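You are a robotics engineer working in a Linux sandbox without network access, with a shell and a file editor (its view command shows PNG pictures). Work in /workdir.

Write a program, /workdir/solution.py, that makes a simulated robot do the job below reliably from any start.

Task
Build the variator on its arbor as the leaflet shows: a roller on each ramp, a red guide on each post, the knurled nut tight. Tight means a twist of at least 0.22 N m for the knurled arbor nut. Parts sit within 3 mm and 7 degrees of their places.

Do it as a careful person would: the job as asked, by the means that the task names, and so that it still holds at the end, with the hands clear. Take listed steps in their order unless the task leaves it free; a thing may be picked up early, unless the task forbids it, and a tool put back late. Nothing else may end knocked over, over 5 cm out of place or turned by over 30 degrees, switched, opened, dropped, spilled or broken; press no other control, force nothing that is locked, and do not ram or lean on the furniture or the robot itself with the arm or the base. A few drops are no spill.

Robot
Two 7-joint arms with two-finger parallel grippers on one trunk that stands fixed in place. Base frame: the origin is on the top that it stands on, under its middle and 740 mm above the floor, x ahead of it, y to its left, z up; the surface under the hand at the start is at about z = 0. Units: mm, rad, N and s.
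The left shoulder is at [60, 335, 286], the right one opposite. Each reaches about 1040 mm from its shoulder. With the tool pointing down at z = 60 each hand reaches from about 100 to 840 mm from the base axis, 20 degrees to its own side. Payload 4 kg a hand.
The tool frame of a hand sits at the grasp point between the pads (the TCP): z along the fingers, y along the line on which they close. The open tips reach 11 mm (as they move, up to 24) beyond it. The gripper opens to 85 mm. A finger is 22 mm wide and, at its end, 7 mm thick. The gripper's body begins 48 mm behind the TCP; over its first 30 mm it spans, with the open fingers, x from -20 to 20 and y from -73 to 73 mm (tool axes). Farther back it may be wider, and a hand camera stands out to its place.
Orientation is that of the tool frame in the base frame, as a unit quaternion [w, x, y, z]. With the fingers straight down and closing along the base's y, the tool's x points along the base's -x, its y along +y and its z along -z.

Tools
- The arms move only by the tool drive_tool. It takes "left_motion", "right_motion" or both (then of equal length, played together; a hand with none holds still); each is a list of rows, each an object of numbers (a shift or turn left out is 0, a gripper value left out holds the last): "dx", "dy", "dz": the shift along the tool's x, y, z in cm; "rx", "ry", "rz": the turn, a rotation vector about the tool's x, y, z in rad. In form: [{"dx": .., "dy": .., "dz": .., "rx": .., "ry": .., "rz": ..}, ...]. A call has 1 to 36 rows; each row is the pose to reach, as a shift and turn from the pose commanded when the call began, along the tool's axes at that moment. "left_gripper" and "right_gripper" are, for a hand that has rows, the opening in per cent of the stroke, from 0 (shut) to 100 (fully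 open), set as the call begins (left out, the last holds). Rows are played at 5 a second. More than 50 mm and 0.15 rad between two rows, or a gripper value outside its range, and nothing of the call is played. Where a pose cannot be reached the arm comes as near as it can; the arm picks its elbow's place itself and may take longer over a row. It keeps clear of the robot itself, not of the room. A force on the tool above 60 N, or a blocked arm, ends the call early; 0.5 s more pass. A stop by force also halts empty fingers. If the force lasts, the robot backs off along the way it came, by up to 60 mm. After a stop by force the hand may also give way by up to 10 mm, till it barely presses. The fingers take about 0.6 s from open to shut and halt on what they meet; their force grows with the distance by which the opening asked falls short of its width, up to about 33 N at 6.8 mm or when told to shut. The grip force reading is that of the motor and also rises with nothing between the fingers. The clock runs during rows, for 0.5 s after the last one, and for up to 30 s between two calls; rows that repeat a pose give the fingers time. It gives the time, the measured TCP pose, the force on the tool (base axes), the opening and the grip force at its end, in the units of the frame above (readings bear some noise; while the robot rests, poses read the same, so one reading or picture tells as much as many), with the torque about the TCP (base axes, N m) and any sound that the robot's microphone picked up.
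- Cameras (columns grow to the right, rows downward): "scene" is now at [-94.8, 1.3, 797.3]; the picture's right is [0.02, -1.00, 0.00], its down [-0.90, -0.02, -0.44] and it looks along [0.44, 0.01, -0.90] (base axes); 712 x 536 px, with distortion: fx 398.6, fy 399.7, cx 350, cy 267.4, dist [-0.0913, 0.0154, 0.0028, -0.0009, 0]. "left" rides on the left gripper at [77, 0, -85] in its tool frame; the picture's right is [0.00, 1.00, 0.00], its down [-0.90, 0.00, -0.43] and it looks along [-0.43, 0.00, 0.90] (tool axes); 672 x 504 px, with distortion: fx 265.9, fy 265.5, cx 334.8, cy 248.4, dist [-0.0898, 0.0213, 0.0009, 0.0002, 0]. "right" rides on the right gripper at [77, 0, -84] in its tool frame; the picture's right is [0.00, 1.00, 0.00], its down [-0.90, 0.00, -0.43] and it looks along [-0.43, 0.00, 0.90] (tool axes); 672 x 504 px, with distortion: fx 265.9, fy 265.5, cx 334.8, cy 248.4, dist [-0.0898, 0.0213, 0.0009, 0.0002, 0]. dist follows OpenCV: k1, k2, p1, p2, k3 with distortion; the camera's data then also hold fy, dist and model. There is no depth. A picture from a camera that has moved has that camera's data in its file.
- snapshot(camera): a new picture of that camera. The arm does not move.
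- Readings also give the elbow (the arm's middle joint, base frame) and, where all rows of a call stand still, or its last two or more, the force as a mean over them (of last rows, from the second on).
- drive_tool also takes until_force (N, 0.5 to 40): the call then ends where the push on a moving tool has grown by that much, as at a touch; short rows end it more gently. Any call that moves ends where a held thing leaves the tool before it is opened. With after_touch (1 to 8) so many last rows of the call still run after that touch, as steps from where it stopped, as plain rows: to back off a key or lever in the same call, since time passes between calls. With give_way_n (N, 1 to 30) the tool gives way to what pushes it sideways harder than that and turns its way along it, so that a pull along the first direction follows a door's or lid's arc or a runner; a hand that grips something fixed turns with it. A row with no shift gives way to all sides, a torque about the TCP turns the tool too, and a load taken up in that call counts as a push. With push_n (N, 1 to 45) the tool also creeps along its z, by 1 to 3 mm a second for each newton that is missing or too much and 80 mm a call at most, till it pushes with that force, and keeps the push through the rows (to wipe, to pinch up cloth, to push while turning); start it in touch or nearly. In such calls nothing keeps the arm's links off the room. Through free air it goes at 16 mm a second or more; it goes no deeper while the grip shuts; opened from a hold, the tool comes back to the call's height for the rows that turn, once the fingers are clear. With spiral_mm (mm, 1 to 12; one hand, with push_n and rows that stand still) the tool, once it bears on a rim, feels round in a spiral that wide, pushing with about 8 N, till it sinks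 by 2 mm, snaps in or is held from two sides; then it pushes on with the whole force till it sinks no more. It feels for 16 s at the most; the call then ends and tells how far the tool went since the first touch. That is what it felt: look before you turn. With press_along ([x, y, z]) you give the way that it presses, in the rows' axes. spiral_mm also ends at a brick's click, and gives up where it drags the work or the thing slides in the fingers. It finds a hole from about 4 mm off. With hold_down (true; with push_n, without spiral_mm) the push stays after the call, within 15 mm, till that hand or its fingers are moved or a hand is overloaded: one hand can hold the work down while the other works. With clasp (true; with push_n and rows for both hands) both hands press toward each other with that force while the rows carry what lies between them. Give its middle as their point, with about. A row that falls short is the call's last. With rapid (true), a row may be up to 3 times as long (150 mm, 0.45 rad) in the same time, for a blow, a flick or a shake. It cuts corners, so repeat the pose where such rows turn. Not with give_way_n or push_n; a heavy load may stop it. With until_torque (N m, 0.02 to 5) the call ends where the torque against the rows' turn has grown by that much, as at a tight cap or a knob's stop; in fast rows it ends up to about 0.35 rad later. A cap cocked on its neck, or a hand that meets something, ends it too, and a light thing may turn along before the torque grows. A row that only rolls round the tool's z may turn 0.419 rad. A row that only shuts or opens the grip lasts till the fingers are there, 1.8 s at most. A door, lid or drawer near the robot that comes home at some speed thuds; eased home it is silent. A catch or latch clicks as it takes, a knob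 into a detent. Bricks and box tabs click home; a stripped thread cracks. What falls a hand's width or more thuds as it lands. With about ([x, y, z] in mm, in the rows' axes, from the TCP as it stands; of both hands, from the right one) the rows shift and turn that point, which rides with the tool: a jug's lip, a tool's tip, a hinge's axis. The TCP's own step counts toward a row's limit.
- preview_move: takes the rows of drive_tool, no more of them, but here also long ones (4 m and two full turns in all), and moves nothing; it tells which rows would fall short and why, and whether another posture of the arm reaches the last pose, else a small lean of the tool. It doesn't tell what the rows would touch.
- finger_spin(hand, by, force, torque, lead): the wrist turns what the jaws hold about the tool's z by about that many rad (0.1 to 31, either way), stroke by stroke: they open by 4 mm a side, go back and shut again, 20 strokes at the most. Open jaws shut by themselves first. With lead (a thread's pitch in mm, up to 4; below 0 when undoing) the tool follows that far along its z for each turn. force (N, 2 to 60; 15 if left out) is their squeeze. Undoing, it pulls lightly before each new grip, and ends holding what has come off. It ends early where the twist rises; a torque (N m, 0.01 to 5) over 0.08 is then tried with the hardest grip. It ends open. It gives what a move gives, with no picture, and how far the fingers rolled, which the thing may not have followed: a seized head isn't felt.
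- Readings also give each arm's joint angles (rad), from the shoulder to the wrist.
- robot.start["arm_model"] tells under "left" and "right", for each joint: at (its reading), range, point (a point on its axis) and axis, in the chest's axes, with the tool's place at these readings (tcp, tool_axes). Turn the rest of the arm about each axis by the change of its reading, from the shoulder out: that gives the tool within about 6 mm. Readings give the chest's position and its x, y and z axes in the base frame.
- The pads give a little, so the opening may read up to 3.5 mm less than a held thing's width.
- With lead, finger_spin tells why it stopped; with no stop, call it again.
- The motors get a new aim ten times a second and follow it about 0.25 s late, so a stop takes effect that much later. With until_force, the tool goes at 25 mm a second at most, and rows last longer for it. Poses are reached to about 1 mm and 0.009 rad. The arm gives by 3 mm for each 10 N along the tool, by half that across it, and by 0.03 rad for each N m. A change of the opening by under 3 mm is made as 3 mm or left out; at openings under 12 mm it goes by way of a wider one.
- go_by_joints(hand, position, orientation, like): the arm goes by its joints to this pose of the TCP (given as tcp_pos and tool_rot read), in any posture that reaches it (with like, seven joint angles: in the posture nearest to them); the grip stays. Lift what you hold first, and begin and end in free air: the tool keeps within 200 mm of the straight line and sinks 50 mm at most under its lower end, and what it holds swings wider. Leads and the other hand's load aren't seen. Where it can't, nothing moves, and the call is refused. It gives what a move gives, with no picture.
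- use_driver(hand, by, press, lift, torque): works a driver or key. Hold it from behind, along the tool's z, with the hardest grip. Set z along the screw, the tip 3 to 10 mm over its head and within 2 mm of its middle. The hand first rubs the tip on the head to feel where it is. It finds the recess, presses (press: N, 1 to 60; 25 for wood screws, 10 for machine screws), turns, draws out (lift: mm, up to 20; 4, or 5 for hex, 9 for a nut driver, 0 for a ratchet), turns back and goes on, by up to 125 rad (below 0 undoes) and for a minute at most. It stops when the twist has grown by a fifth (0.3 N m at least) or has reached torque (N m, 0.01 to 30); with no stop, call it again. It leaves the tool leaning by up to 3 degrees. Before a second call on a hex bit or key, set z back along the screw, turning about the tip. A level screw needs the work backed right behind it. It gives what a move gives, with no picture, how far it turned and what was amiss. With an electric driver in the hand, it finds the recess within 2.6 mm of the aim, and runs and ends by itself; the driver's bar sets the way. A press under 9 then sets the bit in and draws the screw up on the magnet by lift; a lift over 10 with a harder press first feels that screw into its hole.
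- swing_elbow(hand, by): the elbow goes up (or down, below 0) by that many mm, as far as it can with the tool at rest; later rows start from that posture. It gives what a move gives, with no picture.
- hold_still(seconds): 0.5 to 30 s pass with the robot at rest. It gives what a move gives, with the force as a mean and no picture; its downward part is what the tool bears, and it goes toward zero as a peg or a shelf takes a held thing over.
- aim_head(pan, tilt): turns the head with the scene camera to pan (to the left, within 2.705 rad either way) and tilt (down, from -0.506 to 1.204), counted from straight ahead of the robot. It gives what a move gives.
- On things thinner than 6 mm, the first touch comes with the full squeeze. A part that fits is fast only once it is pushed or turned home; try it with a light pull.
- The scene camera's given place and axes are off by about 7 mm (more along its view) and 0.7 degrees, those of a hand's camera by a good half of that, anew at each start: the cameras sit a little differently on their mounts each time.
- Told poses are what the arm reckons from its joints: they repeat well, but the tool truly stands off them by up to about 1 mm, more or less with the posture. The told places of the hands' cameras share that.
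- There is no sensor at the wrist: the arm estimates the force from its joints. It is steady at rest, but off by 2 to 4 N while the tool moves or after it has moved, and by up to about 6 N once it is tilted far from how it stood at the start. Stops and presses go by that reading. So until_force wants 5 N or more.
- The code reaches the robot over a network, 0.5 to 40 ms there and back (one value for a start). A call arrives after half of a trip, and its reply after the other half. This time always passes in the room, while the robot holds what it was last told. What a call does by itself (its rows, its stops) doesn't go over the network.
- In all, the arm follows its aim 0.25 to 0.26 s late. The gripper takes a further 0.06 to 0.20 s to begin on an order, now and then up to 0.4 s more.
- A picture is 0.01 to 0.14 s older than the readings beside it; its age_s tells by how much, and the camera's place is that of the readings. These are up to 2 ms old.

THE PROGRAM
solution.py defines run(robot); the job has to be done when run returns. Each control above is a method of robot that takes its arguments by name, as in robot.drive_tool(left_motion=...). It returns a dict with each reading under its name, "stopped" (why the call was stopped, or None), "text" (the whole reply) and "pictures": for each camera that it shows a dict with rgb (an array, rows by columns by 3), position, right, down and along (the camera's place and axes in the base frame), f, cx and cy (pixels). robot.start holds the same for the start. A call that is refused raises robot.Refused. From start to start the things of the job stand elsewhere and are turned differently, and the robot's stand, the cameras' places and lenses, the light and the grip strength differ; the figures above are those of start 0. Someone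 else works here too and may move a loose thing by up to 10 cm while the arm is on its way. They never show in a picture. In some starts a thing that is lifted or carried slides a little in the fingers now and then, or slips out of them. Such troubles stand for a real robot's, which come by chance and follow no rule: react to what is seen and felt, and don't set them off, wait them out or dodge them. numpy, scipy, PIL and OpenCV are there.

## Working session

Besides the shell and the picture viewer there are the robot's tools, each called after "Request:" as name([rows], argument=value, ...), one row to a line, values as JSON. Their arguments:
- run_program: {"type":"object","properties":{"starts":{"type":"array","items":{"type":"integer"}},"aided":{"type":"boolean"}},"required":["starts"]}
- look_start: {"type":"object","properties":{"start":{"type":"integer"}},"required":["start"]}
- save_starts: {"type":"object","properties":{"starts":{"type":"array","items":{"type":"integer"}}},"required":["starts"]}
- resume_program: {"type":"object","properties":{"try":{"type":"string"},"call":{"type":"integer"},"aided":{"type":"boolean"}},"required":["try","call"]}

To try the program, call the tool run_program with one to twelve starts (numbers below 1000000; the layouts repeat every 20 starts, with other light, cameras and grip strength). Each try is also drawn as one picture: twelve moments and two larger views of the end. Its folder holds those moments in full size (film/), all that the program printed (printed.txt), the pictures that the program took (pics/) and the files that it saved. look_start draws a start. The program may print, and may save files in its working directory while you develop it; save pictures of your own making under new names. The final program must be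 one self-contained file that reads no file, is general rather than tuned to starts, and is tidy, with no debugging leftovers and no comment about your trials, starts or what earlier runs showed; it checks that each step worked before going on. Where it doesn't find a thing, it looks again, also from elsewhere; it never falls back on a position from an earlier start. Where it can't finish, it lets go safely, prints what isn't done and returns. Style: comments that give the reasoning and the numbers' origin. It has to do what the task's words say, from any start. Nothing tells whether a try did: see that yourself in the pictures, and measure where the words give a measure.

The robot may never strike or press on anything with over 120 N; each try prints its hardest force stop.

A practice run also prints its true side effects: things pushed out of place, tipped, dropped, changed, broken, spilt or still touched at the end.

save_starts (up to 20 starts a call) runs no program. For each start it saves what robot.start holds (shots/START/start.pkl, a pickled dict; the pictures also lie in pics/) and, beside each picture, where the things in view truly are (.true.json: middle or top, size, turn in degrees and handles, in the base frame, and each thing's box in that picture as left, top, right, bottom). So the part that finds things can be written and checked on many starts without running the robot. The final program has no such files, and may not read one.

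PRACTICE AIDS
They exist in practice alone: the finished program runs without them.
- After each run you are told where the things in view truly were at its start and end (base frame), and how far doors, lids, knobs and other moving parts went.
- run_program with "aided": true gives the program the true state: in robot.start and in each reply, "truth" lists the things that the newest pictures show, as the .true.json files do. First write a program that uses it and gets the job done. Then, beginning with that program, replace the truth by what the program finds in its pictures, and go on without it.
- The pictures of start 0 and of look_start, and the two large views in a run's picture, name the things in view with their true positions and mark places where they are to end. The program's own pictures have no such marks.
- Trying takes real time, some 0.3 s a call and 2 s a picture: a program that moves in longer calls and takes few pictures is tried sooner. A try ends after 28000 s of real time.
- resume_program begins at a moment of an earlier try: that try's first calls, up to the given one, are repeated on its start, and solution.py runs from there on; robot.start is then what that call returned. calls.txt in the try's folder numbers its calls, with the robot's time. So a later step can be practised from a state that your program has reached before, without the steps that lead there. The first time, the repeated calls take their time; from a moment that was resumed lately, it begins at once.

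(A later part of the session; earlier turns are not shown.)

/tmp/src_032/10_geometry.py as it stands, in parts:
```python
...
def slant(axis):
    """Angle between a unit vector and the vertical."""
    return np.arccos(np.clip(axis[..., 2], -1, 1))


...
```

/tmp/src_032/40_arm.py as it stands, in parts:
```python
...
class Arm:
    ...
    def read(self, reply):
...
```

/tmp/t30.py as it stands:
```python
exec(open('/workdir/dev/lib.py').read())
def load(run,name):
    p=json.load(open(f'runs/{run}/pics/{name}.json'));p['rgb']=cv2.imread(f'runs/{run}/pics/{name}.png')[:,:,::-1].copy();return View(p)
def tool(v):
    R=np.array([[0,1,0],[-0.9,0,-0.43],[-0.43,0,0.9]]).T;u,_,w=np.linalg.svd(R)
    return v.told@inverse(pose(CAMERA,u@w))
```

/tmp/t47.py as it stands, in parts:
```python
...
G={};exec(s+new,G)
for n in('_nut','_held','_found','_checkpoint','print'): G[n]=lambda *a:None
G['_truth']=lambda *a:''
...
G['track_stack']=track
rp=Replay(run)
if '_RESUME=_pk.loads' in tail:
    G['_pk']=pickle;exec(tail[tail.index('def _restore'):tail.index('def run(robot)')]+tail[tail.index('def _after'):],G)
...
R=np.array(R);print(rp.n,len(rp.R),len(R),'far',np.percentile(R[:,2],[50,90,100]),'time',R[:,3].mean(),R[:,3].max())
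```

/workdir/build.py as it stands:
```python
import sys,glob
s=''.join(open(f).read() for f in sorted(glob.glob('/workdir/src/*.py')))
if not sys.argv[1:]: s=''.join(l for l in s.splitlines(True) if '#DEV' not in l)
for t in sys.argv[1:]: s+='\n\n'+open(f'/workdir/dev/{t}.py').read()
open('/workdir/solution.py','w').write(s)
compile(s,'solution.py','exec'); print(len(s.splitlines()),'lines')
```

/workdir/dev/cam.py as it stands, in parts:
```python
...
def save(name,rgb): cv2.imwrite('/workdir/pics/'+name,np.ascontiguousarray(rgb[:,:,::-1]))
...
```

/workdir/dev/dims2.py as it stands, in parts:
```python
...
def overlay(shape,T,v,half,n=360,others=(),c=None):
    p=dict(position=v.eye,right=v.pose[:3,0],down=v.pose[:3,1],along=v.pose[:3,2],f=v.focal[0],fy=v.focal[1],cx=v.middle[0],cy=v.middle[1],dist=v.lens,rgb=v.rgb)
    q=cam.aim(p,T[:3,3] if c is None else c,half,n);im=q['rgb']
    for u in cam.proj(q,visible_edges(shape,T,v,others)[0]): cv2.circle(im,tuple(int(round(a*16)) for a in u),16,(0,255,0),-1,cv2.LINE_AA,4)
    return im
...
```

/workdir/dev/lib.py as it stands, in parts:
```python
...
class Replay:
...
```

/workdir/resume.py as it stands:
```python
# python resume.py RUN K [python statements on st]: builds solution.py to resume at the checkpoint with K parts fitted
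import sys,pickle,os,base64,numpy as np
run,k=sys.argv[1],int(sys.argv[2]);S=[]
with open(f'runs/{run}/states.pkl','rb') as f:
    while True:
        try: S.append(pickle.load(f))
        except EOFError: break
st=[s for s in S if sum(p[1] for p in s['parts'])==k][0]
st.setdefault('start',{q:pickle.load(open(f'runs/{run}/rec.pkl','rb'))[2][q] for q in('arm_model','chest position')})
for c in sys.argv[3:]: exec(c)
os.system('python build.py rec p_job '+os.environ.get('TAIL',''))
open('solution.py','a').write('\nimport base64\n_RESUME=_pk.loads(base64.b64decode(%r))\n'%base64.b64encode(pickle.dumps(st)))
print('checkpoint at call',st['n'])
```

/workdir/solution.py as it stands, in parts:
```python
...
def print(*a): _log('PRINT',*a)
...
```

```bash
cd /workdir; sed -i '2d' /tmp/t47.py; sed -i '2a run=sys.argv[1]' /tmp/t47.py; export OMP_NUM_THREADS=1 OPENBLAS_NUM_THREADS=1
(python /tmp/t47.py runs/031_start210 > /tmp/o1.txt 2>&1; python /tmp/t47.py runs/031_start213 >> /tmp/o1.txt 2>&1) & timeout 570 python /tmp/t47.py runs/042_start210 > /tmp/o2.txt 2>&1; cat /tmp/o1.txt; head -20 /tmp/o2.txt; tail -1 /tmp/o2.txt
```

```text
DIVERGED at 130 snapshot drive_tool
Traceback (most recent call last):
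  File "/tmp/t47.py", line 28, in <module>
    R=np.array(R);print(rp.n,len(rp.R),len(R),'far',np.percentile(R[:,2],[50,90,100]),'time',R[:,3].mean(),R[:,3].max())
                                                                  ~^^^^^
IndexError: too many indices for array: array is 1-dimensional, but 2 were indexed
DIVERGED at 130 snapshot drive_tool
Traceback (most recent call last):
  File "/tmp/t47.py", line 28, in <module>
    R=np.array(R);print(rp.n,len(rp.R),len(R),'far',np.percentile(R[:,2],[50,90,100]),'time',R[:,3].mean(),R[:,3].max())
                                                                  ~^^^^^
IndexError: too many indices for array: array is 1-dimensional, but 2 were indexed
817 old 16.6 new 16.0 [ 0.62 -0.06  0.21  1.   -0.03] (6, 3)
877 old -15.5 new 24.1 [0.34 0.31 0.01 1.   0.01] (6, 3)
892 old -1.7 new 34.4 [-0.04  0.04  0.41  1.    0.28] (2, 3)
951 old -1.1 new 35.0 [-0.16  0.65 -0.17  1.    0.45] (1, 3)
962 old 0.0 new 36.1 [0.15 0.56 0.35 1.   0.83] (2, 3)
973 old 0.0 new 36.1 [0.15 0.54 0.35 1.   0.85] (2, 3)
984 old 0.0 new 36.1 [0.15 0.53 0.36 1.   0.88] (2, 3)
995 old 0.0 new 36.7 [0.15 0.54 0.34 1.   0.91] (2, 3)
1006 old 0.0 new 36.7 [0.15 0.51 0.31 1.   0.91] (2, 3)
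1017 old 0.0 new 36.7 [0.16 0.49 0.32 1.   0.93] (2, 3)
1028 old 0.0 new 36.7 [0.16 0.52 0.3  1.   0.95] (2, 3)
1039 old 0.6 new 36.7 [0.15 0.49 0.32 1.   0.97] (2, 3)
1050 old 0.0 new 36.7 [0.15 0.54 0.32 1.   0.94] (2, 3)
1053 1054 90 far [0.4 1.  1. ] time 0.14571210278405083 0.37056469917297363
1053 1054 90 far [0.4 1.  1. ] time 0.14571210278405083 0.37056469917297363
```

```bash
cd /workdir; ls runs/*/rec.pkl | cut -d/ -f2 | tr '\n' ' '; export OMP_NUM_THREADS=1 OPENBLAS_NUM_THREADS=1
python - <<'E'
s=open('/tmp/t47.py').read()
s=s.replace("rp=Replay(run)\n","""class Skip(Replay):
    def __getattr__(s,name):
        f=Replay.__getattr__(s,name)
        def call(**kw):
            while name=='snapshot' and s.n+1<len(s.R) and s.R[s.n+1][0]!=name: s.n+=1
            return f(**kw)
        return call
rp=Skip(run)
""")
open('/tmp/t47.py','w').write(s)
E
(python /tmp/t47.py runs/031_start210 > /tmp/o1.txt 2>&1) & timeout 570 python /tmp/t47.py runs/031_start213 > /tmp/o2.txt 2>&1; wait; cat /tmp/o1.txt /tmp/o2.txt
```

```text
007_start2 007_start9 008_start2 009_start15 009_start24 009_start29 009_start30 009_start31 009_start32 009_start37 010_start0 012_start0 013_start0 014_start0 016_start8 017_start12 017_start9 019_start0 019_start1 019_start2 019_start3 021_start9 024_start100 024_start101 024_start109 024_start112 024_start114 024_start116 024_start118 026_start118 028_start126 030_start210 030_start213 031_start202 031_start210 031_start213 036_start238 037_start238 038_start238 039_start238 040_start238 041_start238 042_start210 DIVERGED at 141 drive_tool snapshot
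Traceback (most recent call last):
  File "/tmp/t47.py", line 35, in <module>
    R=np.array(R);print(rp.n,len(rp.R),len(R),'far',np.percentile(R[:,2],[50,90,100]),'time',R[:,3].mean(),R[:,3].max())
                                                                  ~^^^^^
IndexError: too many indices for array: array is 1-dimensional, but 2 were indexed
DIVERGED at 144 drive_tool snapshot
Traceback (most recent call last):
  File "/tmp/t47.py", line 35, in <module>
    R=np.array(R);print(rp.n,len(rp.R),len(R),'far',np.percentile(R[:,2],[50,90,100]),'time',R[:,3].mean(),R[:,3].max())
                                                                  ~^^^^^
IndexError: too many indices for array: array is 1-dimensional, but 2 were indexed
```

```bash
cd /workdir; export OMP_NUM_THREADS=1 OPENBLAS_NUM_THREADS=1
f(){ for r in "$@"; do echo == $r; python /tmp/t47.py runs/$r 2>&1 | tail -12; done; }
f 024_start100 024_start112 > /tmp/o1.txt & f 024_start116 024_start109 > /tmp/o2.txt; wait; cat /tmp/o1.txt /tmp/o2.txt
```

```text
== 024_start100
Traceback (most recent call last):
  File "/tmp/t47.py", line 33, in <module>
    try: G['run'](rp)
         ~~~~~~~~^^^^
  File "<string>", line 1976, in run
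NameError: name '_restore' is not defined
== 024_start112
Traceback (most recent call last):
  File "/tmp/t47.py", line 33, in <module>
    try: G['run'](rp)
         ~~~~~~~~^^^^
  File "<string>", line 1976, in run
NameError: name '_restore' is not defined
== 024_start116
Traceback (most recent call last):
  File "/tmp/t47.py", line 33, in <module>
    try: G['run'](rp)
         ~~~~~~~~^^^^
  File "<string>", line 1976, in run
NameError: name '_restore' is not defined
== 024_start109
Traceback (most recent call last):
  File "/tmp/t47.py", line 33, in <module>
    try: G['run'](rp)
         ~~~~~~~~^^^^
  File "<string>", line 1976, in run
NameError: name '_restore' is not defined
```

```bash
cd /workdir; export OMP_NUM_THREADS=1 OPENBLAS_NUM_THREADS=1; sed -i "s/for n in('_nut',/for n in('_restore','_after','_stop','_nut',/" /tmp/t47.py
f(){ for r in "$@"; do echo == $r; python /tmp/t47.py runs/$r 2>&1 | tail -12; done; }
f 024_start100 024_start112 > /tmp/o1.txt & f 024_start116 024_start109 > /tmp/o2.txt; wait; cat /tmp/o1.txt /tmp/o2.txt
```

```text
== 024_start100
Traceback (most recent call last):
  File "/tmp/t47.py", line 35, in <module>
    R=np.array(R);print(rp.n,len(rp.R),len(R),'far',np.percentile(R[:,2],[50,90,100]),'time',R[:,3].mean(),R[:,3].max())
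                                                                  ~^^^^^
IndexError: too many indices for array: array is 1-dimensional, but 2 were indexed
== 024_start112
Traceback (most recent call last):
  File "/tmp/t47.py", line 35, in <module>
    R=np.array(R);print(rp.n,len(rp.R),len(R),'far',np.percentile(R[:,2],[50,90,100]),'time',R[:,3].mean(),R[:,3].max())
                                                                  ~^^^^^
IndexError: too many indices for array: array is 1-dimensional, but 2 were indexed
== 024_start116
Traceback (most recent call last):
  File "/tmp/t47.py", line 35, in <module>
    R=np.array(R);print(rp.n,len(rp.R),len(R),'far',np.percentile(R[:,2],[50,90,100]),'time',R[:,3].mean(),R[:,3].max())
                                                                  ~^^^^^
IndexError: too many indices for array: array is 1-dimensional, but 2 were indexed
== 024_start109
Traceback (most recent call last):
  File "/tmp/t47.py", line 35, in <module>
    R=np.array(R);print(rp.n,len(rp.R),len(R),'far',np.percentile(R[:,2],[50,90,100]),'time',R[:,3].mean(),R[:,3].max())
                                                                  ~^^^^^
IndexError: too many indices for array: array is 1-dimensional, but 2 were indexed
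```

```bash
cd /workdir; ls -laS runs/0[12]*/rec.pkl | awk '{print $5, $9}' | head -12; cat dev/p_push.py
```

```text
34974711 runs/017_start12/rec.pkl
34291881 runs/014_start0/rec.pkl
28868123 runs/024_start109/rec.pkl
26360982 runs/024_start112/rec.pkl
24297761 runs/013_start0/rec.pkl
24205112 runs/024_start118/rec.pkl
24018957 runs/024_start100/rec.pkl
23211984 runs/024_start114/rec.pkl
22539810 runs/024_start101/rec.pkl
21632535 runs/024_start116/rec.pkl
20200538 runs/017_start9/rec.pkl
10560485 runs/026_start118/rec.pkl

# development only: pushes the board without telling the model
_cp=_checkpoint; _pushed=set(); _skip=[0]
def _checkpoint(job):
    _cp(job); b=job.bench; k=sum(p.fitted for p in b.parts)
    if k in (1,5,11) and k not in _pushed:
        _pushed.add(k); side=-1 if k==5 else 1; arm=b.arms[side<0]
        T=b.board@pose((-10,side*372,0))@spin(z=PI)@spin(z=PI)@OUTWARD@shift(z=-fingertip(0)-3)
        try: b.travel(arm,shift(z=40)@T,0); arm.move(T,pace=0.2)
        except Miss as m: _log('PUSH MISS',m); return
        E=shift(y=-side*(65 if k<11 else 45))@T
        for G in (E,shift(y=side*15)@E,shift(y=side*15,z=80)@E):
            with suppress(Miss): arm.move(G,pace=0.2)
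            arm.aim=G; _log('PUSHED',arm.force)
        _skip[0]=int(k==5)
_fb=Job.follow_board
def _follow(self):
    if _skip[0]: _skip[0]-=1; return
    _fb(self)
Job.follow_board=_follow
```

```bash
cd /workdir; export OMP_NUM_THREADS=1 OPENBLAS_NUM_THREADS=1; sed -i "s/^rp=Skip(run)/rp=Replay(run)\nif '_pushed' in tail: exec(tail[tail.index('# development only: pushes'):],G)/" /tmp/t47.py
f(){ for r in "$@"; do echo == $r; python /tmp/t47.py runs/$r 2>&1 | tail -12; done; }
f 031_start210 031_start202 > /tmp/o1.txt & f 031_start213 > /tmp/o2.txt; wait; cat /tmp/o1.txt /tmp/o2.txt
```

```text
Still running in the background as job /tmp/bash_jobs.1000/71ab07621f1e (pid 4239).
```

```bash
cat /tmp/o1.txt /tmp/o2.txt
```

```text
== 031_start210
800 801 26 far [0.33 0.48 0.56] time 0.2506718085362361 0.6044042110443115
== 031_start202
922 923 24 far [0.28 0.48 0.51] time 0.26436588168144226 0.597808837890625
== 031_start213
779 780 26 far [0.31 0.47 0.53] time 0.2533985376358032 0.6123578548431396
```

```bash
cd /workdir; TAIL=p_cock python resume.py 031_start213 3
```

```text
2254 lines
checkpoint at call 214
```

Request:
resume_program(try="031_start213", call=214, aided=true)

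```text
start 213: the program ran to its end; ended at 1059 s after 730 calls; force stops 0; side effects: none; picture: runs/043_start213/film.png
truly, at the start (base frame, mm): brass spacer middle [215.0, 230.0, 23.0], turned -90.0 degrees; drive boss middle [114.0, 112.0, 17.0], turned 123.0 degrees; variator pulley middle [345.0, 280.0, 33.0], turned -90.0 degrees; roller weight middle [205.0, -40.0, 21.0], turned -90.0 degrees; roller weight middle [205.0, -95.0, 21.0], turned -90.0 degrees; roller weight middle [205.0, -150.0, 21.0], turned -90.0 degrees; roller weight middle [260.0, -40.0, 21.0], turned -90.0 degrees; roller weight middle [260.0, -95.0, 21.0], turned -90.0 degrees; roller weight middle [260.0, -150.0, 21.0], turned -90.0 degrees; ramp plate middle [365.0, -80.0, 26.0], turned -90.0 degrees; slide guide middle [118.0, -45.0, 9.0], turned -36.0 degrees; slide guide middle [252.0, -274.0, 9.0], turned 110.0 degrees; slide guide middle [402.0, -236.0, 21.0], turned 149.0 degrees; arbor washer middle [385.0, -185.0, 22.0], turned -90.0 degrees; knurled arbor nut middle [172.0, 146.0, 20.0], turned -60.0 degrees; variator leaflet middle [554.0, 33.0, 133.0], turned -91.0 degrees
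truly, at the end (base frame, mm): drive boss middle [312.0, 47.0, 74.0], turned 91.0 degrees; variator pulley middle [312.0, 47.0, 78.0], turned -88.0 degrees; roller weight middle [291.0, 60.0, 77.0], turned -28.0 degrees; roller weight middle [334.0, 36.0, 77.0], turned 152.0 degrees; roller weight middle [312.0, 72.0, 77.0], turned -88.0 degrees; roller weight middle [291.0, 34.0, 77.0], turned -147.0 degrees; roller weight middle [314.0, 22.0, 77.0], turned 92.0 degrees; roller weight middle [333.0, 61.0, 77.0], turned -148.0 degrees; ramp plate middle [367.0, -124.0, 26.0], turned -90.0 degrees; slide guide middle [118.0, -45.0, 9.0], turned -36.0 degrees; slide guide middle [252.0, -310.0, 9.0], turned 90.0 degrees; slide guide middle [404.0, -280.0, 21.0], turned 149.0 degrees; arbor washer middle [387.0, -229.0, 22.0], turned -90.0 degrees; knurled arbor nut middle [174.0, 103.0, 20.0], turned -60.0 degrees
calls 729 real 1556 s cpu 120 s
```

```bash
cd /workdir; grep -E "COCK|FOUND|PRINT|CHECK|  plan|Error" runs/043_start213/log.txt | sed 's/no way was found to move the roller; //; s/FOUND roller//; s/  */ /g; s/ yaw [-0-9.]*//g; s/true-est \[[^]]*\]//' | cut -c1-90 | head -100
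```

```text
[0 264s] CHECKPOINT 3 missing [] cpu 1
[10 270s] [ 206.35 -138.73 21. ] tilt 90 m 0.63  tilt 90
[10 270s] plan right cost 3.2 span 14 seat rise 5.25 lean 0.26 [-4. -0. 28.68]
[24 287s] COCK -1.6427365352274705
[37 295s] [312.63 21.05 79.79] tilt 40 m 0.66  tilt 139
[37 295s] PRINT pushing it aside
[59 323s] [301.04 21.73 83.3 ] tilt 0 m 0.75  tilt 180
[59 323s] plan left cost 11.7 span 18 stage rise 0.75 lean 0.79 [ 4. -0. 26.09]
[89 360s] [ 325.12 -233.16 21. ] tilt 90 m 0.60  tilt 90
[89 360s] plan left cost 2.5 span 14 seat rise 5.25 lean 0.00 [ 4. 0. 28.68]
[122 392s] [335.06 34.58 77.3 ] tilt 90 m 0.48  tilt 90
[122 392s] CHECKPOINT 4 missing [] cpu 19
[132 399s] [ 261.11 -138.82 21. ] tilt 90 m 0.57  tilt 90
[132 399s] plan left cost 2.5 span 14 seat rise 5.25 lean 0.00 [ 4. -0. 28.68]
[146 415s] COCK -1.0642241375083898
[159 423s] [312.65 19.84 78.9 ] tilt 44 m 0.58  tilt 134
[159 423s] PRINT pushing it aside
[183 453s] [300.38 21.51 83.3 ] tilt 0 m 0.72  tilt 180
[183 453s] plan left cost 10.8 span 18 stage rise 0.75 lean 0.79 [ 4. 0. 26.09]
[187 460s] PRINT the roller is no longer seen where it was
[198 468s] [300.35 21.58 83.3 ] tilt 0 m 0.73  tilt 180
[198 468s] plan left cost 11.1 span 18 stage rise 0.75 lean 0.79 [ 4. -0. 26.09]
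[225 498s] [ 325.04 -233.23 20.88] tilt 90 m 0.55  tilt 90
[225 498s] plan left cost 2.6 span 14 seat rise 5.25 lean 0.00 [ 4. -0. 28.68]
[252 524s] [312.24 21.37 77.3 ] tilt 90 m 0.49  tilt 90
[252 524s] CHECKPOINT 5 missing [] cpu 39
[262 530s] [206.38 -83.4 21. ] tilt 90 m 0.56  tilt 90
[262 530s] plan left cost 2.6 span 14 seat rise 5.25 lean 0.00 [-4. -0. 28.68]
[276 547s] COCK -0.13235158257923274
[289 555s] [312.8 74.29 78.95] tilt 41 m 0.64  tilt 137
[289 555s] PRINT pushing it aside
[311 585s] [301.8 73.31 83.3 ] tilt 0 m 0.72  tilt 180
[311 585s] plan right cost 12.0 span 18 stage rise 0.75 lean 0.79 [ 4. 0. 26.09]
[341 622s] [406.39 334.52 21. ] tilt 90 m 0.57  tilt 90
[341 622s] plan left cost 3.2 span 14 seat rise 5.25 lean 0.00 [-4. 0. 28.68]
[378 663s] [290.76 59.24 77.3 ] tilt 90 m 0.47  tilt 90
[378 663s] CHECKPOINT 6 missing [] cpu 60
[388 670s] [ 261.23 -193.69 21. ] tilt 90 m 0.48  tilt 90
[388 670s] plan left cost 2.6 span 14 seat rise 5.25 lean 0.00 [ 4. 0. 28.68]
[402 689s] COCK -1.0224282802585947
[415 698s] [335.8 60.95 79.54] tilt 39 m 0.61  tilt 41
[415 698s] PRINT pushing it aside
[437 725s] [328.71 71.28 83.3 ] tilt 0 m 0.68  tilt 0
[437 725s] plan left cost 11.0 span 18 stage rise 0.75 lean 0.79 [ 4. 0. 26.09]
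[465 757s] [ 323.98 -233.49 20.95] tilt 90 m 0.57  tilt 90
[465 757s] plan left cost 2.6 span 14 seat rise 5.25 lean 0.00 [ 4. -0. 28.68]
[492 786s] [333.13 62.09 77.3 ] tilt 90 m 0.57  tilt 90
[492 786s] CHECKPOINT 7 missing [] cpu 77
[502 793s] [ 206.71 -194.27 21. ] tilt 90 m 0.59  tilt 90
[502 793s] plan left cost 2.8 span 14 seat rise 5.25 lean 0.00 [ 4. -0. 28.68]
[516 811s] COCK -0.6879895654104189
[529 820s] [289.12 33.12 79.37] tilt 37 m 0.60  tilt 140
[529 820s] PRINT pushing it aside
[551 846s] [284.15 44.71 83.3 ] tilt 0 m 0.61  tilt 180
[551 846s] plan right cost 16.9 span 18 stage rise 0.0 lean 0.26 [ 0. 0. 28.29]
[582 891s] [202.82 288.57 21. ] tilt 90 m 0.65  tilt 90
[582 891s] plan right cost 4.3 span 14 seat rise 5.25 lean 0.00 [ 4. -0. 28.68]
[609 919s] [310.96 73.28 77.3 ] tilt 90 m 0.58  tilt 90
[609 919s] CHECKPOINT 8 missing [] cpu 101
[619 926s] [261.13 -83.84 21. ] tilt 90 m 0.62  tilt 90
[619 926s] plan right cost 2.8 span 14 seat rise 5.25 lean 0.00 [-4. -0. 28.68]
[633 943s] COCK -1.000441714232835
[646 951s] [289.59 32.92 79.51] tilt 41 m 0.69  tilt 43
[646 951s] PRINT pushing it aside
[668 982s] [296.71 24.33 83.3 ] tilt 0 m 0.73  tilt 0
[668 982s] plan left cost 12.1 span 18 stage rise 0.75 lean 0.79 [ 4. 0. 26.09]
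[699 1022s] [ 324.72 -233.26 20.99] tilt 90 m 0.56  tilt 90
[699 1022s] plan left cost 2.7 span 14 seat rise 5.25 lean 0.00 [ 4. 0. 28.68]
[726 1051s] [290.31 33.92 77.3 ] tilt 90 m 0.54  tilt 90
[726 1051s] CHECKPOINT 9 missing [] cpu 120
[729 1059s] PRINT Not fitted: ramp plate, guide, guide, guide, washer, nut
```

```bash
cd /workdir; python build.py; python -m pyflakes solution.py 2>&1 | head; python -c "import solution"; awk 'length>120' solution.py | wc -l; grep -nE "DEV|_log|_truth|open\(|pickle" solution.py; diff /tmp/final_032.py solution.py | grep -c '^[<>]'; cp -r src /tmp/src_044; rm -f runs/03[6-9]_*/rec.pkl runs/04[01]_*/rec.pkl
```

```text
2124 lines
python3.13: No module named pyflakes
0
78
```

Request:
run_program(starts=[240,241,242,243,244,245,246,247,248,249])

```text
start 240: the program ran to its end; ended at 925 s after 702 calls; force stops 0; side effects: none; picture: runs/044_start240/film.png
truly, at the start (base frame, mm): brass spacer middle [265.0, 230.0, 23.0], turned -90.0 degrees; drive boss middle [188.0, 66.0, 17.0], turned 124.0 degrees; variator pulley middle [395.0, 280.0, 33.0], turned -90.0 degrees; roller weight middle [255.0, -40.0, 21.0], turned -90.0 degrees; roller weight middle [255.0, -95.0, 21.0], turned -90.0 degrees; roller weight middle [255.0, -150.0, 21.0], turned -90.0 degrees; roller weight middle [310.0, -40.0, 21.0], turned -90.0 degrees; roller weight middle [310.0, -95.0, 21.0], turned -90.0 degrees; roller weight middle [310.0, -150.0, 21.0], turned -90.0 degrees; ramp plate middle [415.0, -80.0, 26.0], turned -90.0 degrees; slide guide middle [213.0, -167.0, 21.0], turned 121.0 degrees; slide guide middle [363.0, -280.0, 6.0], turned -138.0 degrees; slide guide middle [433.0, -236.0, 21.0], turned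 -19.0 degrees; arbor washer middle [435.0, -185.0, 22.0], turned -90.0 degrees; knurled arbor nut middle [156.0, 203.0, 8.0], turned 162.0 degrees; variator arbor middle [360.0, 90.0, 63.0], turned -90.0 degrees
truly, at the end (base frame, mm): variator pulley middle [361.0, 90.0, 77.0], turned -91.0 degrees; ramp plate middle [361.0, 90.0, 96.0], turned -91.0 degrees; slide guide middle [323.0, 91.0, 93.0], turned 179.0 degrees; slide guide middle [380.0, 123.0, 93.0], turned 59.0 degrees; slide guide middle [379.0, 56.0, 93.0], turned -61.0 degrees; knurled arbor nut middle [360.0, 90.0, 112.0], turned 159.0 degrees
The variator is built and its nut is tight.

start 241: the program ran to its end; ended at 1268 s after 1023 calls; force stops 0; side effects: none; picture: runs/044_start241/film.png
truly, at the start (base frame, mm): brass spacer middle [265.0, 230.0, 23.0], turned -90.0 degrees; drive boss middle [192.0, 7.0, 17.0], turned -36.0 degrees; variator pulley middle [395.0, 280.0, 33.0], turned -90.0 degrees; roller weight middle [255.0, -40.0, 21.0], turned -90.0 degrees; roller weight middle [255.0, -95.0, 21.0], turned -90.0 degrees; roller weight middle [255.0, -150.0, 21.0], turned -90.0 degrees; roller weight middle [310.0, -40.0, 21.0], turned -90.0 degrees; roller weight middle [310.0, -95.0, 21.0], turned -90.0 degrees; roller weight middle [310.0, -150.0, 21.0], turned -90.0 degrees; ramp plate middle [415.0, -80.0, 26.0], turned -90.0 degrees; slide guide middle [164.0, -210.0, 9.0], turned 81.0 degrees; slide guide middle [380.0, -185.0, 21.0], turned -80.0 degrees; slide guide middle [329.0, -244.0, 21.0], turned 124.0 degrees; arbor washer middle [435.0, -185.0, 22.0], turned -90.0 degrees; knurled arbor nut middle [165.0, 311.0, 8.0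], turned 173.0 degrees; variator leaflet middle [614.0, 101.0, 133.0], turned -89.0 degrees
truly, at the end (base frame, mm): variator pulley middle [360.0, 90.0, 77.0], turned -88.0 degrees; ramp plate middle [360.0, 90.0, 96.0], turned -87.0 degrees; slide guide middle [322.0, 89.0, 93.0], turned -178.0 degrees; slide guide middle [381.0, 58.0, 93.0], turned -57.0 degrees; slide guide middle [378.0, 125.0, 93.0], turned 62.0 degrees; arbor washer middle [360.0, 89.0, 103.0], turned -98.0 degrees; knurled arbor nut middle [360.0, 90.0, 112.0], turned -150.0 degrees
the roller did not go into its seat
no clear way for the right arm
no clear way for the right arm
The nut is not where it was; looking round there.
the guide has slid in the fingers
The variator is built and its nut is tight.

start 242: the program ran to its end; ended at 1272 s after 1064 calls; force stops 0; side effects: none; picture: runs/044_start242/film.png
truly, at the start (base frame, mm): brass spacer middle [265.0, 280.0, 23.0], turned -90.0 degrees; drive boss middle [179.0, 144.0, 12.0], turned 86.0 degrees; variator pulley middle [395.0, 330.0, 33.0], turned -90.0 degrees; roller weight middle [255.0, 10.0, 21.0], turned -90.0 degrees; roller weight middle [255.0, -45.0, 21.0], turned -90.0 degrees; roller weight middle [255.0, -100.0, 21.0], turned -90.0 degrees; roller weight middle [310.0, 10.0, 21.0], turned -90.0 degrees; roller weight middle [310.0, -45.0, 21.0], turned -90.0 degrees; roller weight middle [310.0, -100.0, 21.0], turned -90.0 degrees; ramp plate middle [415.0, -30.0, 26.0], turned -90.0 degrees; slide guide middle [283.0, -197.0, 21.0], turned -130.0 degrees; slide guide middle [341.0, -197.0, 21.0], turned 125.0 degrees; slide guide middle [489.0, -135.0, 21.0], turned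 136.0 degrees; arbor washer middle [435.0, -135.0, 22.0], turned -90.0 degrees; knurled arbor nut middle [199.0, 415.0, 14.0], turned 25.0 degrees; variator leaflet middle [613.0, 101.0, 133.0], turned -91.0 degrees
truly, at the end (base frame, mm): drive boss middle [360.0, 141.0, 74.0], turned -21.0 degrees; variator pulley middle [360.0, 141.0, 78.0], turned -88.0 degrees; roller weight middle [359.0, 166.0, 77.0], turned -91.0 degrees; roller weight middle [339.0, 127.0, 77.0], turned 31.0 degrees; roller weight middle [361.0, 116.0, 77.0], turned -89.0 degrees; roller weight middle [338.0, 153.0, 77.0], turned -30.0 degrees; roller weight middle [382.0, 129.0, 77.0], turned -28.0 degrees; ramp plate middle [360.0, 11.0, 18.0], turned 47.0 degrees; slide guide middle [283.0, -197.0, 21.0], turned -130.0 degrees; slide guide middle [341.0, -197.0, 21.0], turned 125.0 degrees; slide guide middle [489.0, -135.0, 21.0], turned 136.0 degrees; arbor washer middle [435.0, -135.0, 22.0], turned -90.0 degrees; knurled arbor nut middle [199.0, 415.0, 14.0], turned 25.0 degrees
The spacer is not where it was; looking round there.
Looking for the spacer all over the bench.
The drive boss is not where it was; looking round there.
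the ramp plate has slipped out of the fingers
the jaws shut to 11 mm on the ramp plate
the jaws shut to 14 mm on the ramp plate
the jaws shut to 12 mm on the ramp plate
the jaws shut to 14 mm on the ramp plate
the ramp plate is no longer seen where it was
the jaws shut to 14 mm on the ramp plate
The ramp plate is not where it was; looking round there.
the jaws shut to 0 mm on the ramp plate
the jaws shut to 0 mm on the ramp plate
the jaws shut to 0 mm on the ramp plate
Looking for the ramp plate all over the bench.
the jaws shut to 0 mm on the ramp plate
the jaws shut to 0 mm on the ramp plate
the jaws shut to 0 mm on the ramp plate
the jaws shut to 0 mm on the ramp plate
the jaws shut to 0 mm on the ramp plate
the jaws shut to 0 mm on the ramp plate
the jaws shut to 0 mm on the ramp plate
the jaws shut to 0 mm on the ramp plate
the jaws shut to 0 mm on the ramp plate
the jaws shut to 0 mm on the ramp plate
Not fitted: ramp plate, guide, guide, guide, washer, nut

start 243: the program ran to its end; ended at 1073 s after 815 calls; force stops 0; side effects: none; picture: runs/044_start243/film.png
truly, at the start (base frame, mm): brass spacer middle [265.0, 230.0, 23.0], turned -90.0 degrees; drive boss middle [238.0, 180.0, 29.0], turned 121.0 degrees; variator pulley middle [356.0, 227.0, 33.0], turned -90.0 degrees; roller weight middle [255.0, -40.0, 21.0], turned -90.0 degrees; roller weight middle [255.0, -95.0, 21.0], turned -90.0 degrees; roller weight middle [255.0, -150.0, 21.0], turned -90.0 degrees; roller weight middle [310.0, -40.0, 21.0], turned -90.0 degrees; roller weight middle [310.0, -95.0, 21.0], turned -90.0 degrees; roller weight middle [310.0, -150.0, 21.0], turned -90.0 degrees; ramp plate middle [415.0, -80.0, 26.0], turned -90.0 degrees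; slide guide middle [185.0, 103.0, 9.0], turned 47.0 degrees; slide guide middle [453.0, -226.0, 21.0], turned -85.0 degrees; slide guide middle [472.0, -274.0, 9.0], turned 5.0 degrees; arbor washer middle [435.0, -185.0, 22.0], turned -90.0 degrees; knurled arbor nut middle [286.0, 417.0, 20.0], turned 100.0 degrees; variator leaflet middle [610.0, 133.0, 133.0], turned -89.0 degrees
truly, at the end (base frame, mm): variator pulley middle [361.0, 91.0, 77.0], turned -90.0 degrees; ramp plate middle [361.0, 91.0, 96.0], turned -90.0 degrees; slide guide middle [380.0, 124.0, 93.0], turned 60.0 degrees; slide guide middle [323.0, 91.0, 93.0], turned 180.0 degrees; slide guide middle [380.0, 57.0, 93.0], turned -60.0 degrees; arbor washer middle [361.0, 91.0, 103.0], turned -79.0 degrees; knurled arbor nut middle [360.0, 91.0, 112.0], turned -17.0 degrees
the guide has slipped out of the fingers
The guide is not where it was; looking round there.
The variator is built and its nut is tight.

start 244: the program ran to its end; ended at 1016 s after 754 calls; force stops 0; side effects: none; picture: runs/044_start244/film.png
truly, at the start (base frame, mm): brass spacer middle [265.0, 230.0, 23.0], turned -90.0 degrees; drive boss middle [177.0, 141.0, 12.0], turned -90.0 degrees; variator pulley middle [395.0, 280.0, 33.0], turned -90.0 degrees; roller weight middle [255.0, -40.0, 21.0], turned -90.0 degrees; roller weight middle [255.0, -95.0, 21.0], turned -90.0 degrees; roller weight middle [255.0, -150.0, 21.0], turned -90.0 degrees; roller weight middle [310.0, -40.0, 21.0], turned -90.0 degrees; roller weight middle [310.0, -95.0, 21.0], turned -90.0 degrees; roller weight middle [310.0, -150.0, 21.0], turned -90.0 degrees; ramp plate middle [415.0,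 -80.0, 26.0], turned -90.0 degrees; slide guide middle [176.0, -204.0, 6.0], turned -146.0 degrees; slide guide middle [338.0, -181.0, 21.0], turned 78.0 degrees; slide guide middle [397.0, -200.0, 21.0], turned -77.0 degrees; arbor washer middle [435.0, -185.0, 22.0], turned -90.0 degrees; knurled arbor nut middle [264.0, 290.0, 20.0], turned -71.0 degrees; variator leaflet middle [607.0, 20.0, 133.0], turned -91.0 degrees
truly, at the end (base frame, mm): variator pulley middle [360.0, 90.0, 77.0], turned -89.0 degrees; ramp plate middle [360.0, 91.0, 96.0], turned -90.0 degrees; slide guide middle [379.0, 123.0, 93.0], turned 61.0 degrees; slide guide middle [323.0, 90.0, 93.0], turned -180.0 degrees; slide guide middle [380.0, 58.0, 93.0], turned -58.0 degrees; knurled arbor nut middle [360.0, 91.0, 112.0], turned 169.0 degrees
The variator is built and its nut is tight.

start 245: the program ran to its end; ended at 1059 s after 780 calls; force stops 0; side effects: none; picture: runs/044_start245/film.png
truly, at the start (base frame, mm): brass spacer middle [265.0, 230.0, 23.0], turned -90.0 degrees; drive boss middle [237.0, 335.0, 29.0], turned 71.0 degrees; variator pulley middle [395.0, 280.0, 33.0], turned -90.0 degrees; roller weight middle [255.0, -40.0, 21.0], turned -90.0 degrees; roller weight middle [255.0, -95.0, 21.0], turned -90.0 degrees; roller weight middle [255.0, -150.0, 21.0], turned -90.0 degrees; roller weight middle [310.0, -40.0, 21.0], turned -90.0 degrees; roller weight middle [310.0, -95.0, 21.0], turned -90.0 degrees; roller weight middle [310.0, -150.0, 21.0], turned -90.0 degrees; ramp plate middle [415.0, -80.0, 26.0], turned -90.0 degrees; slide guide middle [195.0, -266.0, 9.0], turned 120.0 degrees; slide guide middle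 [362.0, -273.0, 9.0], turned -89.0 degrees; slide guide middle [296.0, -243.0, 21.0], turned -34.0 degrees; arbor washer middle [435.0, -185.0, 22.0], turned -90.0 degrees; knurled arbor nut middle [192.0, 225.0, 8.0], turned -58.0 degrees; variator leaflet middle [619.0, 120.0, 133.0], turned -91.0 degrees
truly, at the end (base frame, mm): variator pulley middle [361.0, 91.0, 77.0], turned -90.0 degrees; ramp plate middle [361.0, 90.0, 96.0], turned -90.0 degrees; slide guide middle [323.0, 90.0, 93.0], turned -180.0 degrees; slide guide middle [380.0, 124.0, 93.0], turned 61.0 degrees; slide guide middle [380.0, 57.0, 93.0], turned -60.0 degrees; arbor washer middle [361.0, 90.0, 103.0], turned -68.0 degrees; knurled arbor nut middle [360.0, 90.0, 112.0], turned -2.0 degrees
the guide has slipped out of the fingers
The variator is built and its nut is tight.

start 246: the program ran to its end; ended at 921 s after 709 calls; force stops 0; side effects: none; picture: runs/044_start246/film.png
truly, at the start (base frame, mm): brass spacer middle [265.0, 230.0, 23.0], turned -90.0 degrees; drive boss middle [271.0, 38.0, 29.0], turned -147.0 degrees; variator pulley middle [395.0, 280.0, 33.0], turned -90.0 degrees; roller weight middle [255.0, -40.0, 21.0], turned -90.0 degrees; roller weight middle [255.0, -95.0, 21.0], turned -90.0 degrees; roller weight middle [255.0, -150.0, 21.0], turned -90.0 degrees; roller weight middle [310.0, -40.0, 21.0], turned -90.0 degrees; roller weight middle [310.0, -95.0, 21.0], turned -90.0 degrees; roller weight middle [310.0, -150.0, 21.0], turned -90.0 degrees; ramp plate middle [415.0, -80.0, 26.0], turned -90.0 degrees; slide guide middle [223.0, -272.0, 9.0], turned 111.0 degrees; slide guide middle [337.0, -183.0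, 21.0], turned -56.0 degrees; slide guide middle [382.0, -279.0, 9.0], turned -177.0 degrees; arbor washer middle [435.0, -185.0, 22.0], turned -90.0 degrees; knurled arbor nut middle [243.0, 390.0, 20.0], turned -109.0 degrees; variator leaflet middle [600.0, 90.0, 133.0], turned -90.0 degrees
truly, at the end (base frame, mm): variator pulley middle [360.0, 90.0, 77.0], turned -92.0 degrees; ramp plate middle [360.0, 90.0, 96.0], turned -92.0 degrees; slide guide middle [322.0, 91.0, 93.0], turned 179.0 degrees; slide guide middle [379.0, 56.0, 93.0], turned -61.0 degrees; slide guide middle [380.0, 122.0, 93.0], turned 58.0 degrees; knurled arbor nut middle [360.0, 90.0, 112.0], turned 162.0 degrees
The variator is built and its nut is tight.

start 247: the program ran to its end; ended at 1273 s after 1011 calls; force stops 0; side effects: none; picture: runs/044_start247/film.png
truly, at the start (base frame, mm): brass spacer middle [215.0, 180.0, 23.0], turned -90.0 degrees; drive boss middle [216.0, 129.0, 29.0], turned 54.0 degrees; variator pulley middle [345.0, 230.0, 33.0], turned -90.0 degrees; roller weight middle [205.0, -90.0, 21.0], turned -90.0 degrees; roller weight middle [205.0, -145.0, 21.0], turned -90.0 degrees; roller weight middle [205.0, -200.0, 21.0], turned -90.0 degrees; roller weight middle [260.0, -90.0, 21.0], turned -90.0 degrees; roller weight middle [260.0, -145.0, 21.0], turned -90.0 degrees; roller weight middle [260.0, -200.0, 21.0], turned -90.0 degrees; ramp plate middle [365.0, -130.0, 26.0], turned -90.0 degrees; slide guide middle [142.0, -290.0, 9.0], turned -102.0 degrees; slide guide middle [341.0, -297.0, 21.0], turned -20.0 degrees; slide guide middle [467.0, -226.0, 9.0], turned 80.0 degrees; arbor washer middle [385.0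, -235.0, 22.0], turned -90.0 degrees; knurled arbor nut middle [173.0, 305.0, 20.0], turned -3.0 degrees; variator leaflet middle [563.0, 66.0, 133.0], turned -92.0 degrees
truly, at the end (base frame, mm): variator pulley middle [310.0, 40.0, 77.0], turned -92.0 degrees; ramp plate middle [310.0, 40.0, 96.0], turned -92.0 degrees; slide guide middle [328.0, 5.0, 93.0], turned -62.0 degrees; slide guide middle [331.0, 73.0, 93.0], turned 58.0 degrees; slide guide middle [272.0, 41.0, 93.0], turned 178.0 degrees; arbor washer middle [311.0, 40.0, 103.0], turned -67.0 degrees; knurled arbor nut middle [310.0, 40.0, 112.0], turned -19.0 degrees
no view of the guide
no view of the guide
no view of the guide
no view of the guide
no view of the guide
no view of the guide
no view of the guide
no view of the guide
no view of the guide
Looking for the guide all over the bench.
no clear way for the right arm
no clear way for the right arm
no clear way for the right arm
no clear way for the right arm
no clear way for the right arm
no clear way for the right arm
The variator is built and its nut is tight.

start 248: the program ran to its end; ended at 979 s after 735 calls; force stops 0; side effects: none; picture: runs/044_start248/film.png
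truly, at the start (base frame, mm): brass spacer middle [265.0, 230.0, 23.0], turned -90.0 degrees; drive boss middle [251.0, 346.0, 29.0], turned 38.0 degrees; variator pulley middle [395.0, 280.0, 33.0], turned -90.0 degrees; roller weight middle [255.0, -40.0, 21.0], turned -90.0 degrees; roller weight middle [255.0, -95.0, 21.0], turned -90.0 degrees; roller weight middle [255.0, -150.0, 21.0], turned -90.0 degrees; roller weight middle [310.0, -40.0, 21.0], turned -90.0 degrees; roller weight middle [310.0, -95.0, 21.0], turned -90.0 degrees; roller weight middle [310.0, -150.0, 21.0], turned -90.0 degrees; ramp plate middle [415.0, -80.0, 26.0], turned -90.0 degrees; slide guide middle [257.0, 0.0, 21.0], turned 75.0 degrees; slide guide middle [373.0, -170.0, 21.0], turned 65.0 degrees; slide guide middle [441.0, -241.0, 21.0], turned 61.0 degrees; arbor washer middle [435.0, -185.0, 22.0], turned -90.0 degrees; knurled arbor nut middle [184.0, 221.0, 8.0], turned 154.0 degrees; variator leaflet middle [600.0, 90.0, 133.0], turned -90.0 degrees
truly, at the end (base frame, mm): variator pulley middle [360.0, 90.0, 77.0], turned -88.0 degrees; ramp plate middle [361.0, 90.0, 96.0], turned -89.0 degrees; slide guide middle [323.0, 89.0, 93.0], turned -178.0 degrees; slide guide middle [381.0, 57.0, 93.0], turned -59.0 degrees; slide guide middle [379.0, 124.0, 93.0], turned 62.0 degrees; arbor washer middle [361.0, 90.0, 103.0], turned -84.0 degrees; knurled arbor nut middle [360.0, 90.0, 112.0], turned 179.0 degrees
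the guide has slipped out of the fingers
The variator is built and its nut is tight.

start 249: the program ran to its end; ended at 1121 s after 849 calls; force stops 0; side effects: none; picture: runs/044_start249/film.png
truly, at the start (base frame, mm): brass spacer middle [215.0, 230.0, 23.0], turned -90.0 degrees; drive boss middle [128.0, 295.0, 12.0], turned -91.0 degrees; variator pulley middle [345.0, 280.0, 33.0], turned -90.0 degrees; roller weight middle [205.0, -40.0, 21.0], turned -90.0 degrees; roller weight middle [205.0, -95.0, 21.0], turned -90.0 degrees; roller weight middle [205.0, -150.0, 21.0], turned -90.0 degrees; roller weight middle [260.0, -40.0, 21.0], turned -90.0 degrees; roller weight middle [260.0, -95.0, 21.0], turned -90.0 degrees; roller weight middle [260.0, -150.0, 21.0], turned -90.0 degrees; ramp plate middle [365.0, -80.0, 26.0], turned -90.0 degrees; slide guide middle [175.0, -8.0, 21.0], turned -81.0 degrees; slide guide middle [288.0, -278.0, 9.0], turned 92.0 degrees; slide guide middle [337.0, -175.0, 21.0], turned -151.0 degrees; arbor washer middle [385.0, -185.0, 22.0], turned -90.0 degrees; knurled arbor nut middle [137.0, 338.0, 8.0], turned -175.0 degrees; variator leaflet middle [563.0, 144.0, 133.0], turned -90.0 degrees
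truly, at the end (base frame, mm): variator pulley middle [311.0, 90.0, 77.0], turned -87.0 degrees; ramp plate middle [311.0, 90.0, 96.0], turned -88.0 degrees; slide guide middle [329.0, 124.0, 93.0], turned 63.0 degrees; slide guide middle [273.0, 88.0, 93.0], turned -177.0 degrees; slide guide middle [332.0, 57.0, 93.0], turned -59.0 degrees; knurled arbor nut middle [310.0, 90.0, 112.0], turned 120.0 degrees
the drive boss has slipped out of the fingers
the drive boss has slipped out of the fingers
The drive boss is not where it was; looking round there.
The variator is built and its nut is tight.
```

```bash
cd /workdir; cp solution.py /tmp/final_044.py; cmp solution.py runs/044_start242/solution.py; cat > /tmp/t48.py <<'E'
exec(open('/tmp/t30.py').read())
R='044_start242'
names=sorted([f.split('/')[-1][:-4] for f in glob.glob(f'runs/{R}/pics/*.png')],key=lambda n:int(n.split('_')[0]))
sc=[n for n in names if 'scene' in n];print(sc)
k=[i for i,n in enumerate(names) if 'scene' in n]
ims=[]
for j in (-20,-19,-18,-15,-13,-12,-11,-1):
    n=names[k[j]+2];v=load(R,n);im=overlay([],v,np.array([385,15,25.]),100,330);cv2.putText(im,n,(5,20),0,0.6,(255,0,0),2);ims.append(im)
cam.save('a.png',np.vstack([np.hstack(ims[i:i+4]) for i in (0,4)]))
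E
python /tmp/t48.py
```

```text
['000_scene', '010_scene', '105_scene', '202_scene', '212_scene', '260_scene', '287_scene', '297_scene', '328_scene', '338_scene', '386_scene', '396_scene', '433_scene', '443_scene', '490_scene', '500_scene', '542_scene', '552_scene', '584_scene', '594_scene', '620_scene', '630_scene', '651_scene', '680_scene', '699_scene', '728_scene', '747_scene', '771_scene', '790_scene', '837_scene', '856_scene', '875_scene', '927_scene', '946_scene', '965_scene', '984_scene', '1003_scene', '1022_scene', '1041_scene', '1060_scene', '1081_scene']
```

View /workdir/pics/a.png

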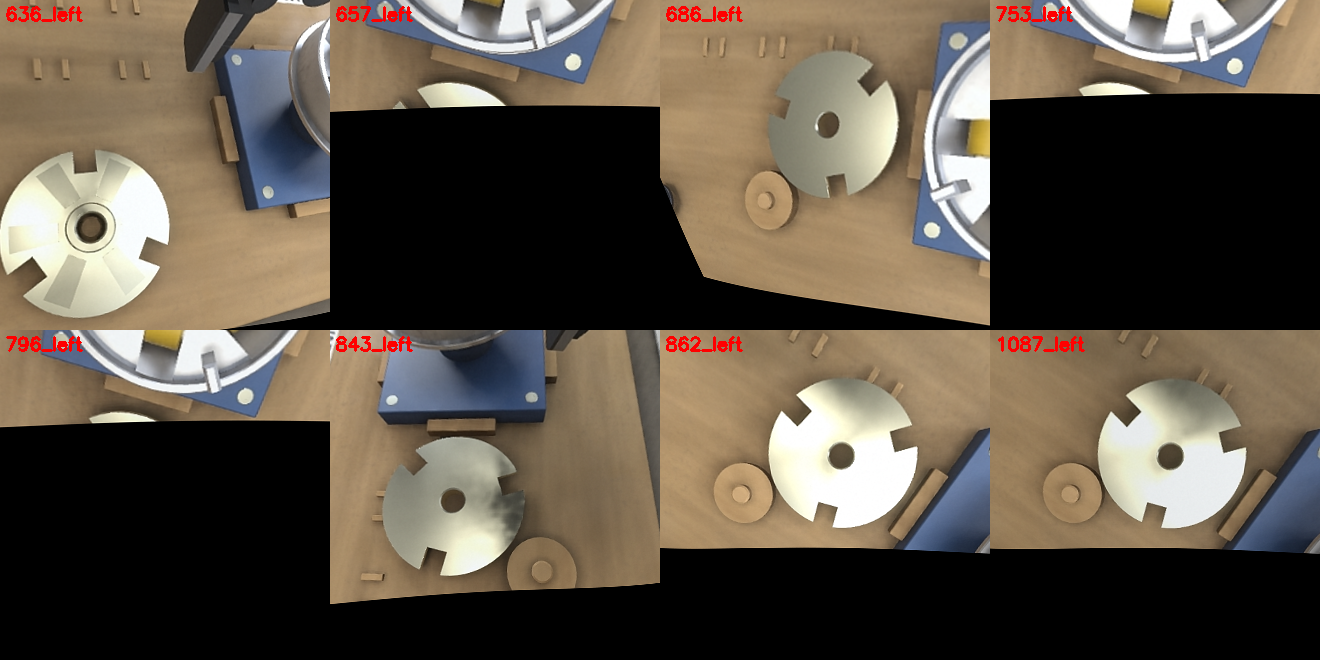

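```bash
cd /workdir; cat > /tmp/t49.py <<'E'
exec(open('/tmp/t30.py').read())
R='044_start247'
names=sorted([f.split('/')[-1][:-4] for f in glob.glob(f'runs/{R}/pics/*.png')],key=lambda n:int(n.split('_')[0]))
i=[i for i in range(4,len(names)-1) if 'scene' in names[i] and 'scene' in names[i+1]][0]
for n in names[i-7:i+50]:
    if 'scene' in n: print(n,end=' ');continue
    T=tool(load(R,n));print(n,T[:3,3].round(0),'%.1f'%slant(-T[:3,2]),end=' | ')
cam.save('a.png',np.hstack([load(R,names[i-6]).rgb[:504],load(R,names[i+2]).rgb[:504]]))
E
python /tmp/t49.py | sed 's/  */ /g'
```

```text
598_left [302. 20. 158.] 0.0 | 599_scene 602_left [ 410. -174. 53.] 0.3 | 605_left [ 388. -243. 67.] 0.3 | 608_left [ 456. -269. 87.] 0.3 | 616_right [ 475. -228. 59.] 0.3 | 625_right [468. 461. 48.] 1.0 | 631_scene 634_scene 636_scene 638_scene 640_scene 642_scene 644_scene 646_scene 648_scene 650_scene 653_right [163. 45. 220.] 0.0 | 656_right [350. 76. 220.] 0.3 | 659_right [ 359. -148. 220.] 0.0 | 662_right [ 516. -214. 220.] 0.4 | 665_right [ 375. -377. 220.] 0.0 | 668_right [ 511. -494. 219.] 0.4 | 671_right [ 265. -650. 219.] 0.0 | 676_left [164. -46. 222.] 0.0 | 679_left [352. -77. 220.] 0.3 | 682_left [358. 148. 219.] 0.0 | 685_left [516. 214. 220.] 0.4 | 688_left [376. 378. 219.] 0.0 | 691_left [511. 495. 219.] 0.4 | 695_left [265. 650. 219.] 0.0 | 698_left [425. 520. 74.] 0.0 | 701_left [397. 450. 73.] 0.0 | 704_left [463. 416. 72.] 0.0 | 708_left [468. 476. 66.] 0.0 | 716_left [272. 42. 161.] 0.0 | 722_scene 725_left [260. 101. 158.] 0.0 | 728_left [199. 59. 158.] 0.0 | 731_left [235. -6. 157.] 0.0 | 732_scene 735_left [ 326. -241. 86.] 0.0 | 738_left [ 349. -170. 86.] 0.0 | 741_left [ 421. -186. 85.] 0.0 | 745_left [ 385. -236. 71.] 0.0 | 752_left [311. 41. 144.] 0.0 | 758_scene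 761_left [337. 95. 168.] 0.0 | 764_left [261. 97. 167.] 0.0 | 767_left [254. 23. 169.] 0.0 | 768_scene 771_left [182. 248. 85.] 0.7 | 774_left [157. 310. 117.] 0.7 | 777_left [205. 355. 85.] 0.7 | 801_scene 806_left [208. 354. 84.] 0.7 | 809_left [158. 309. 117.] 0.7 | 
```

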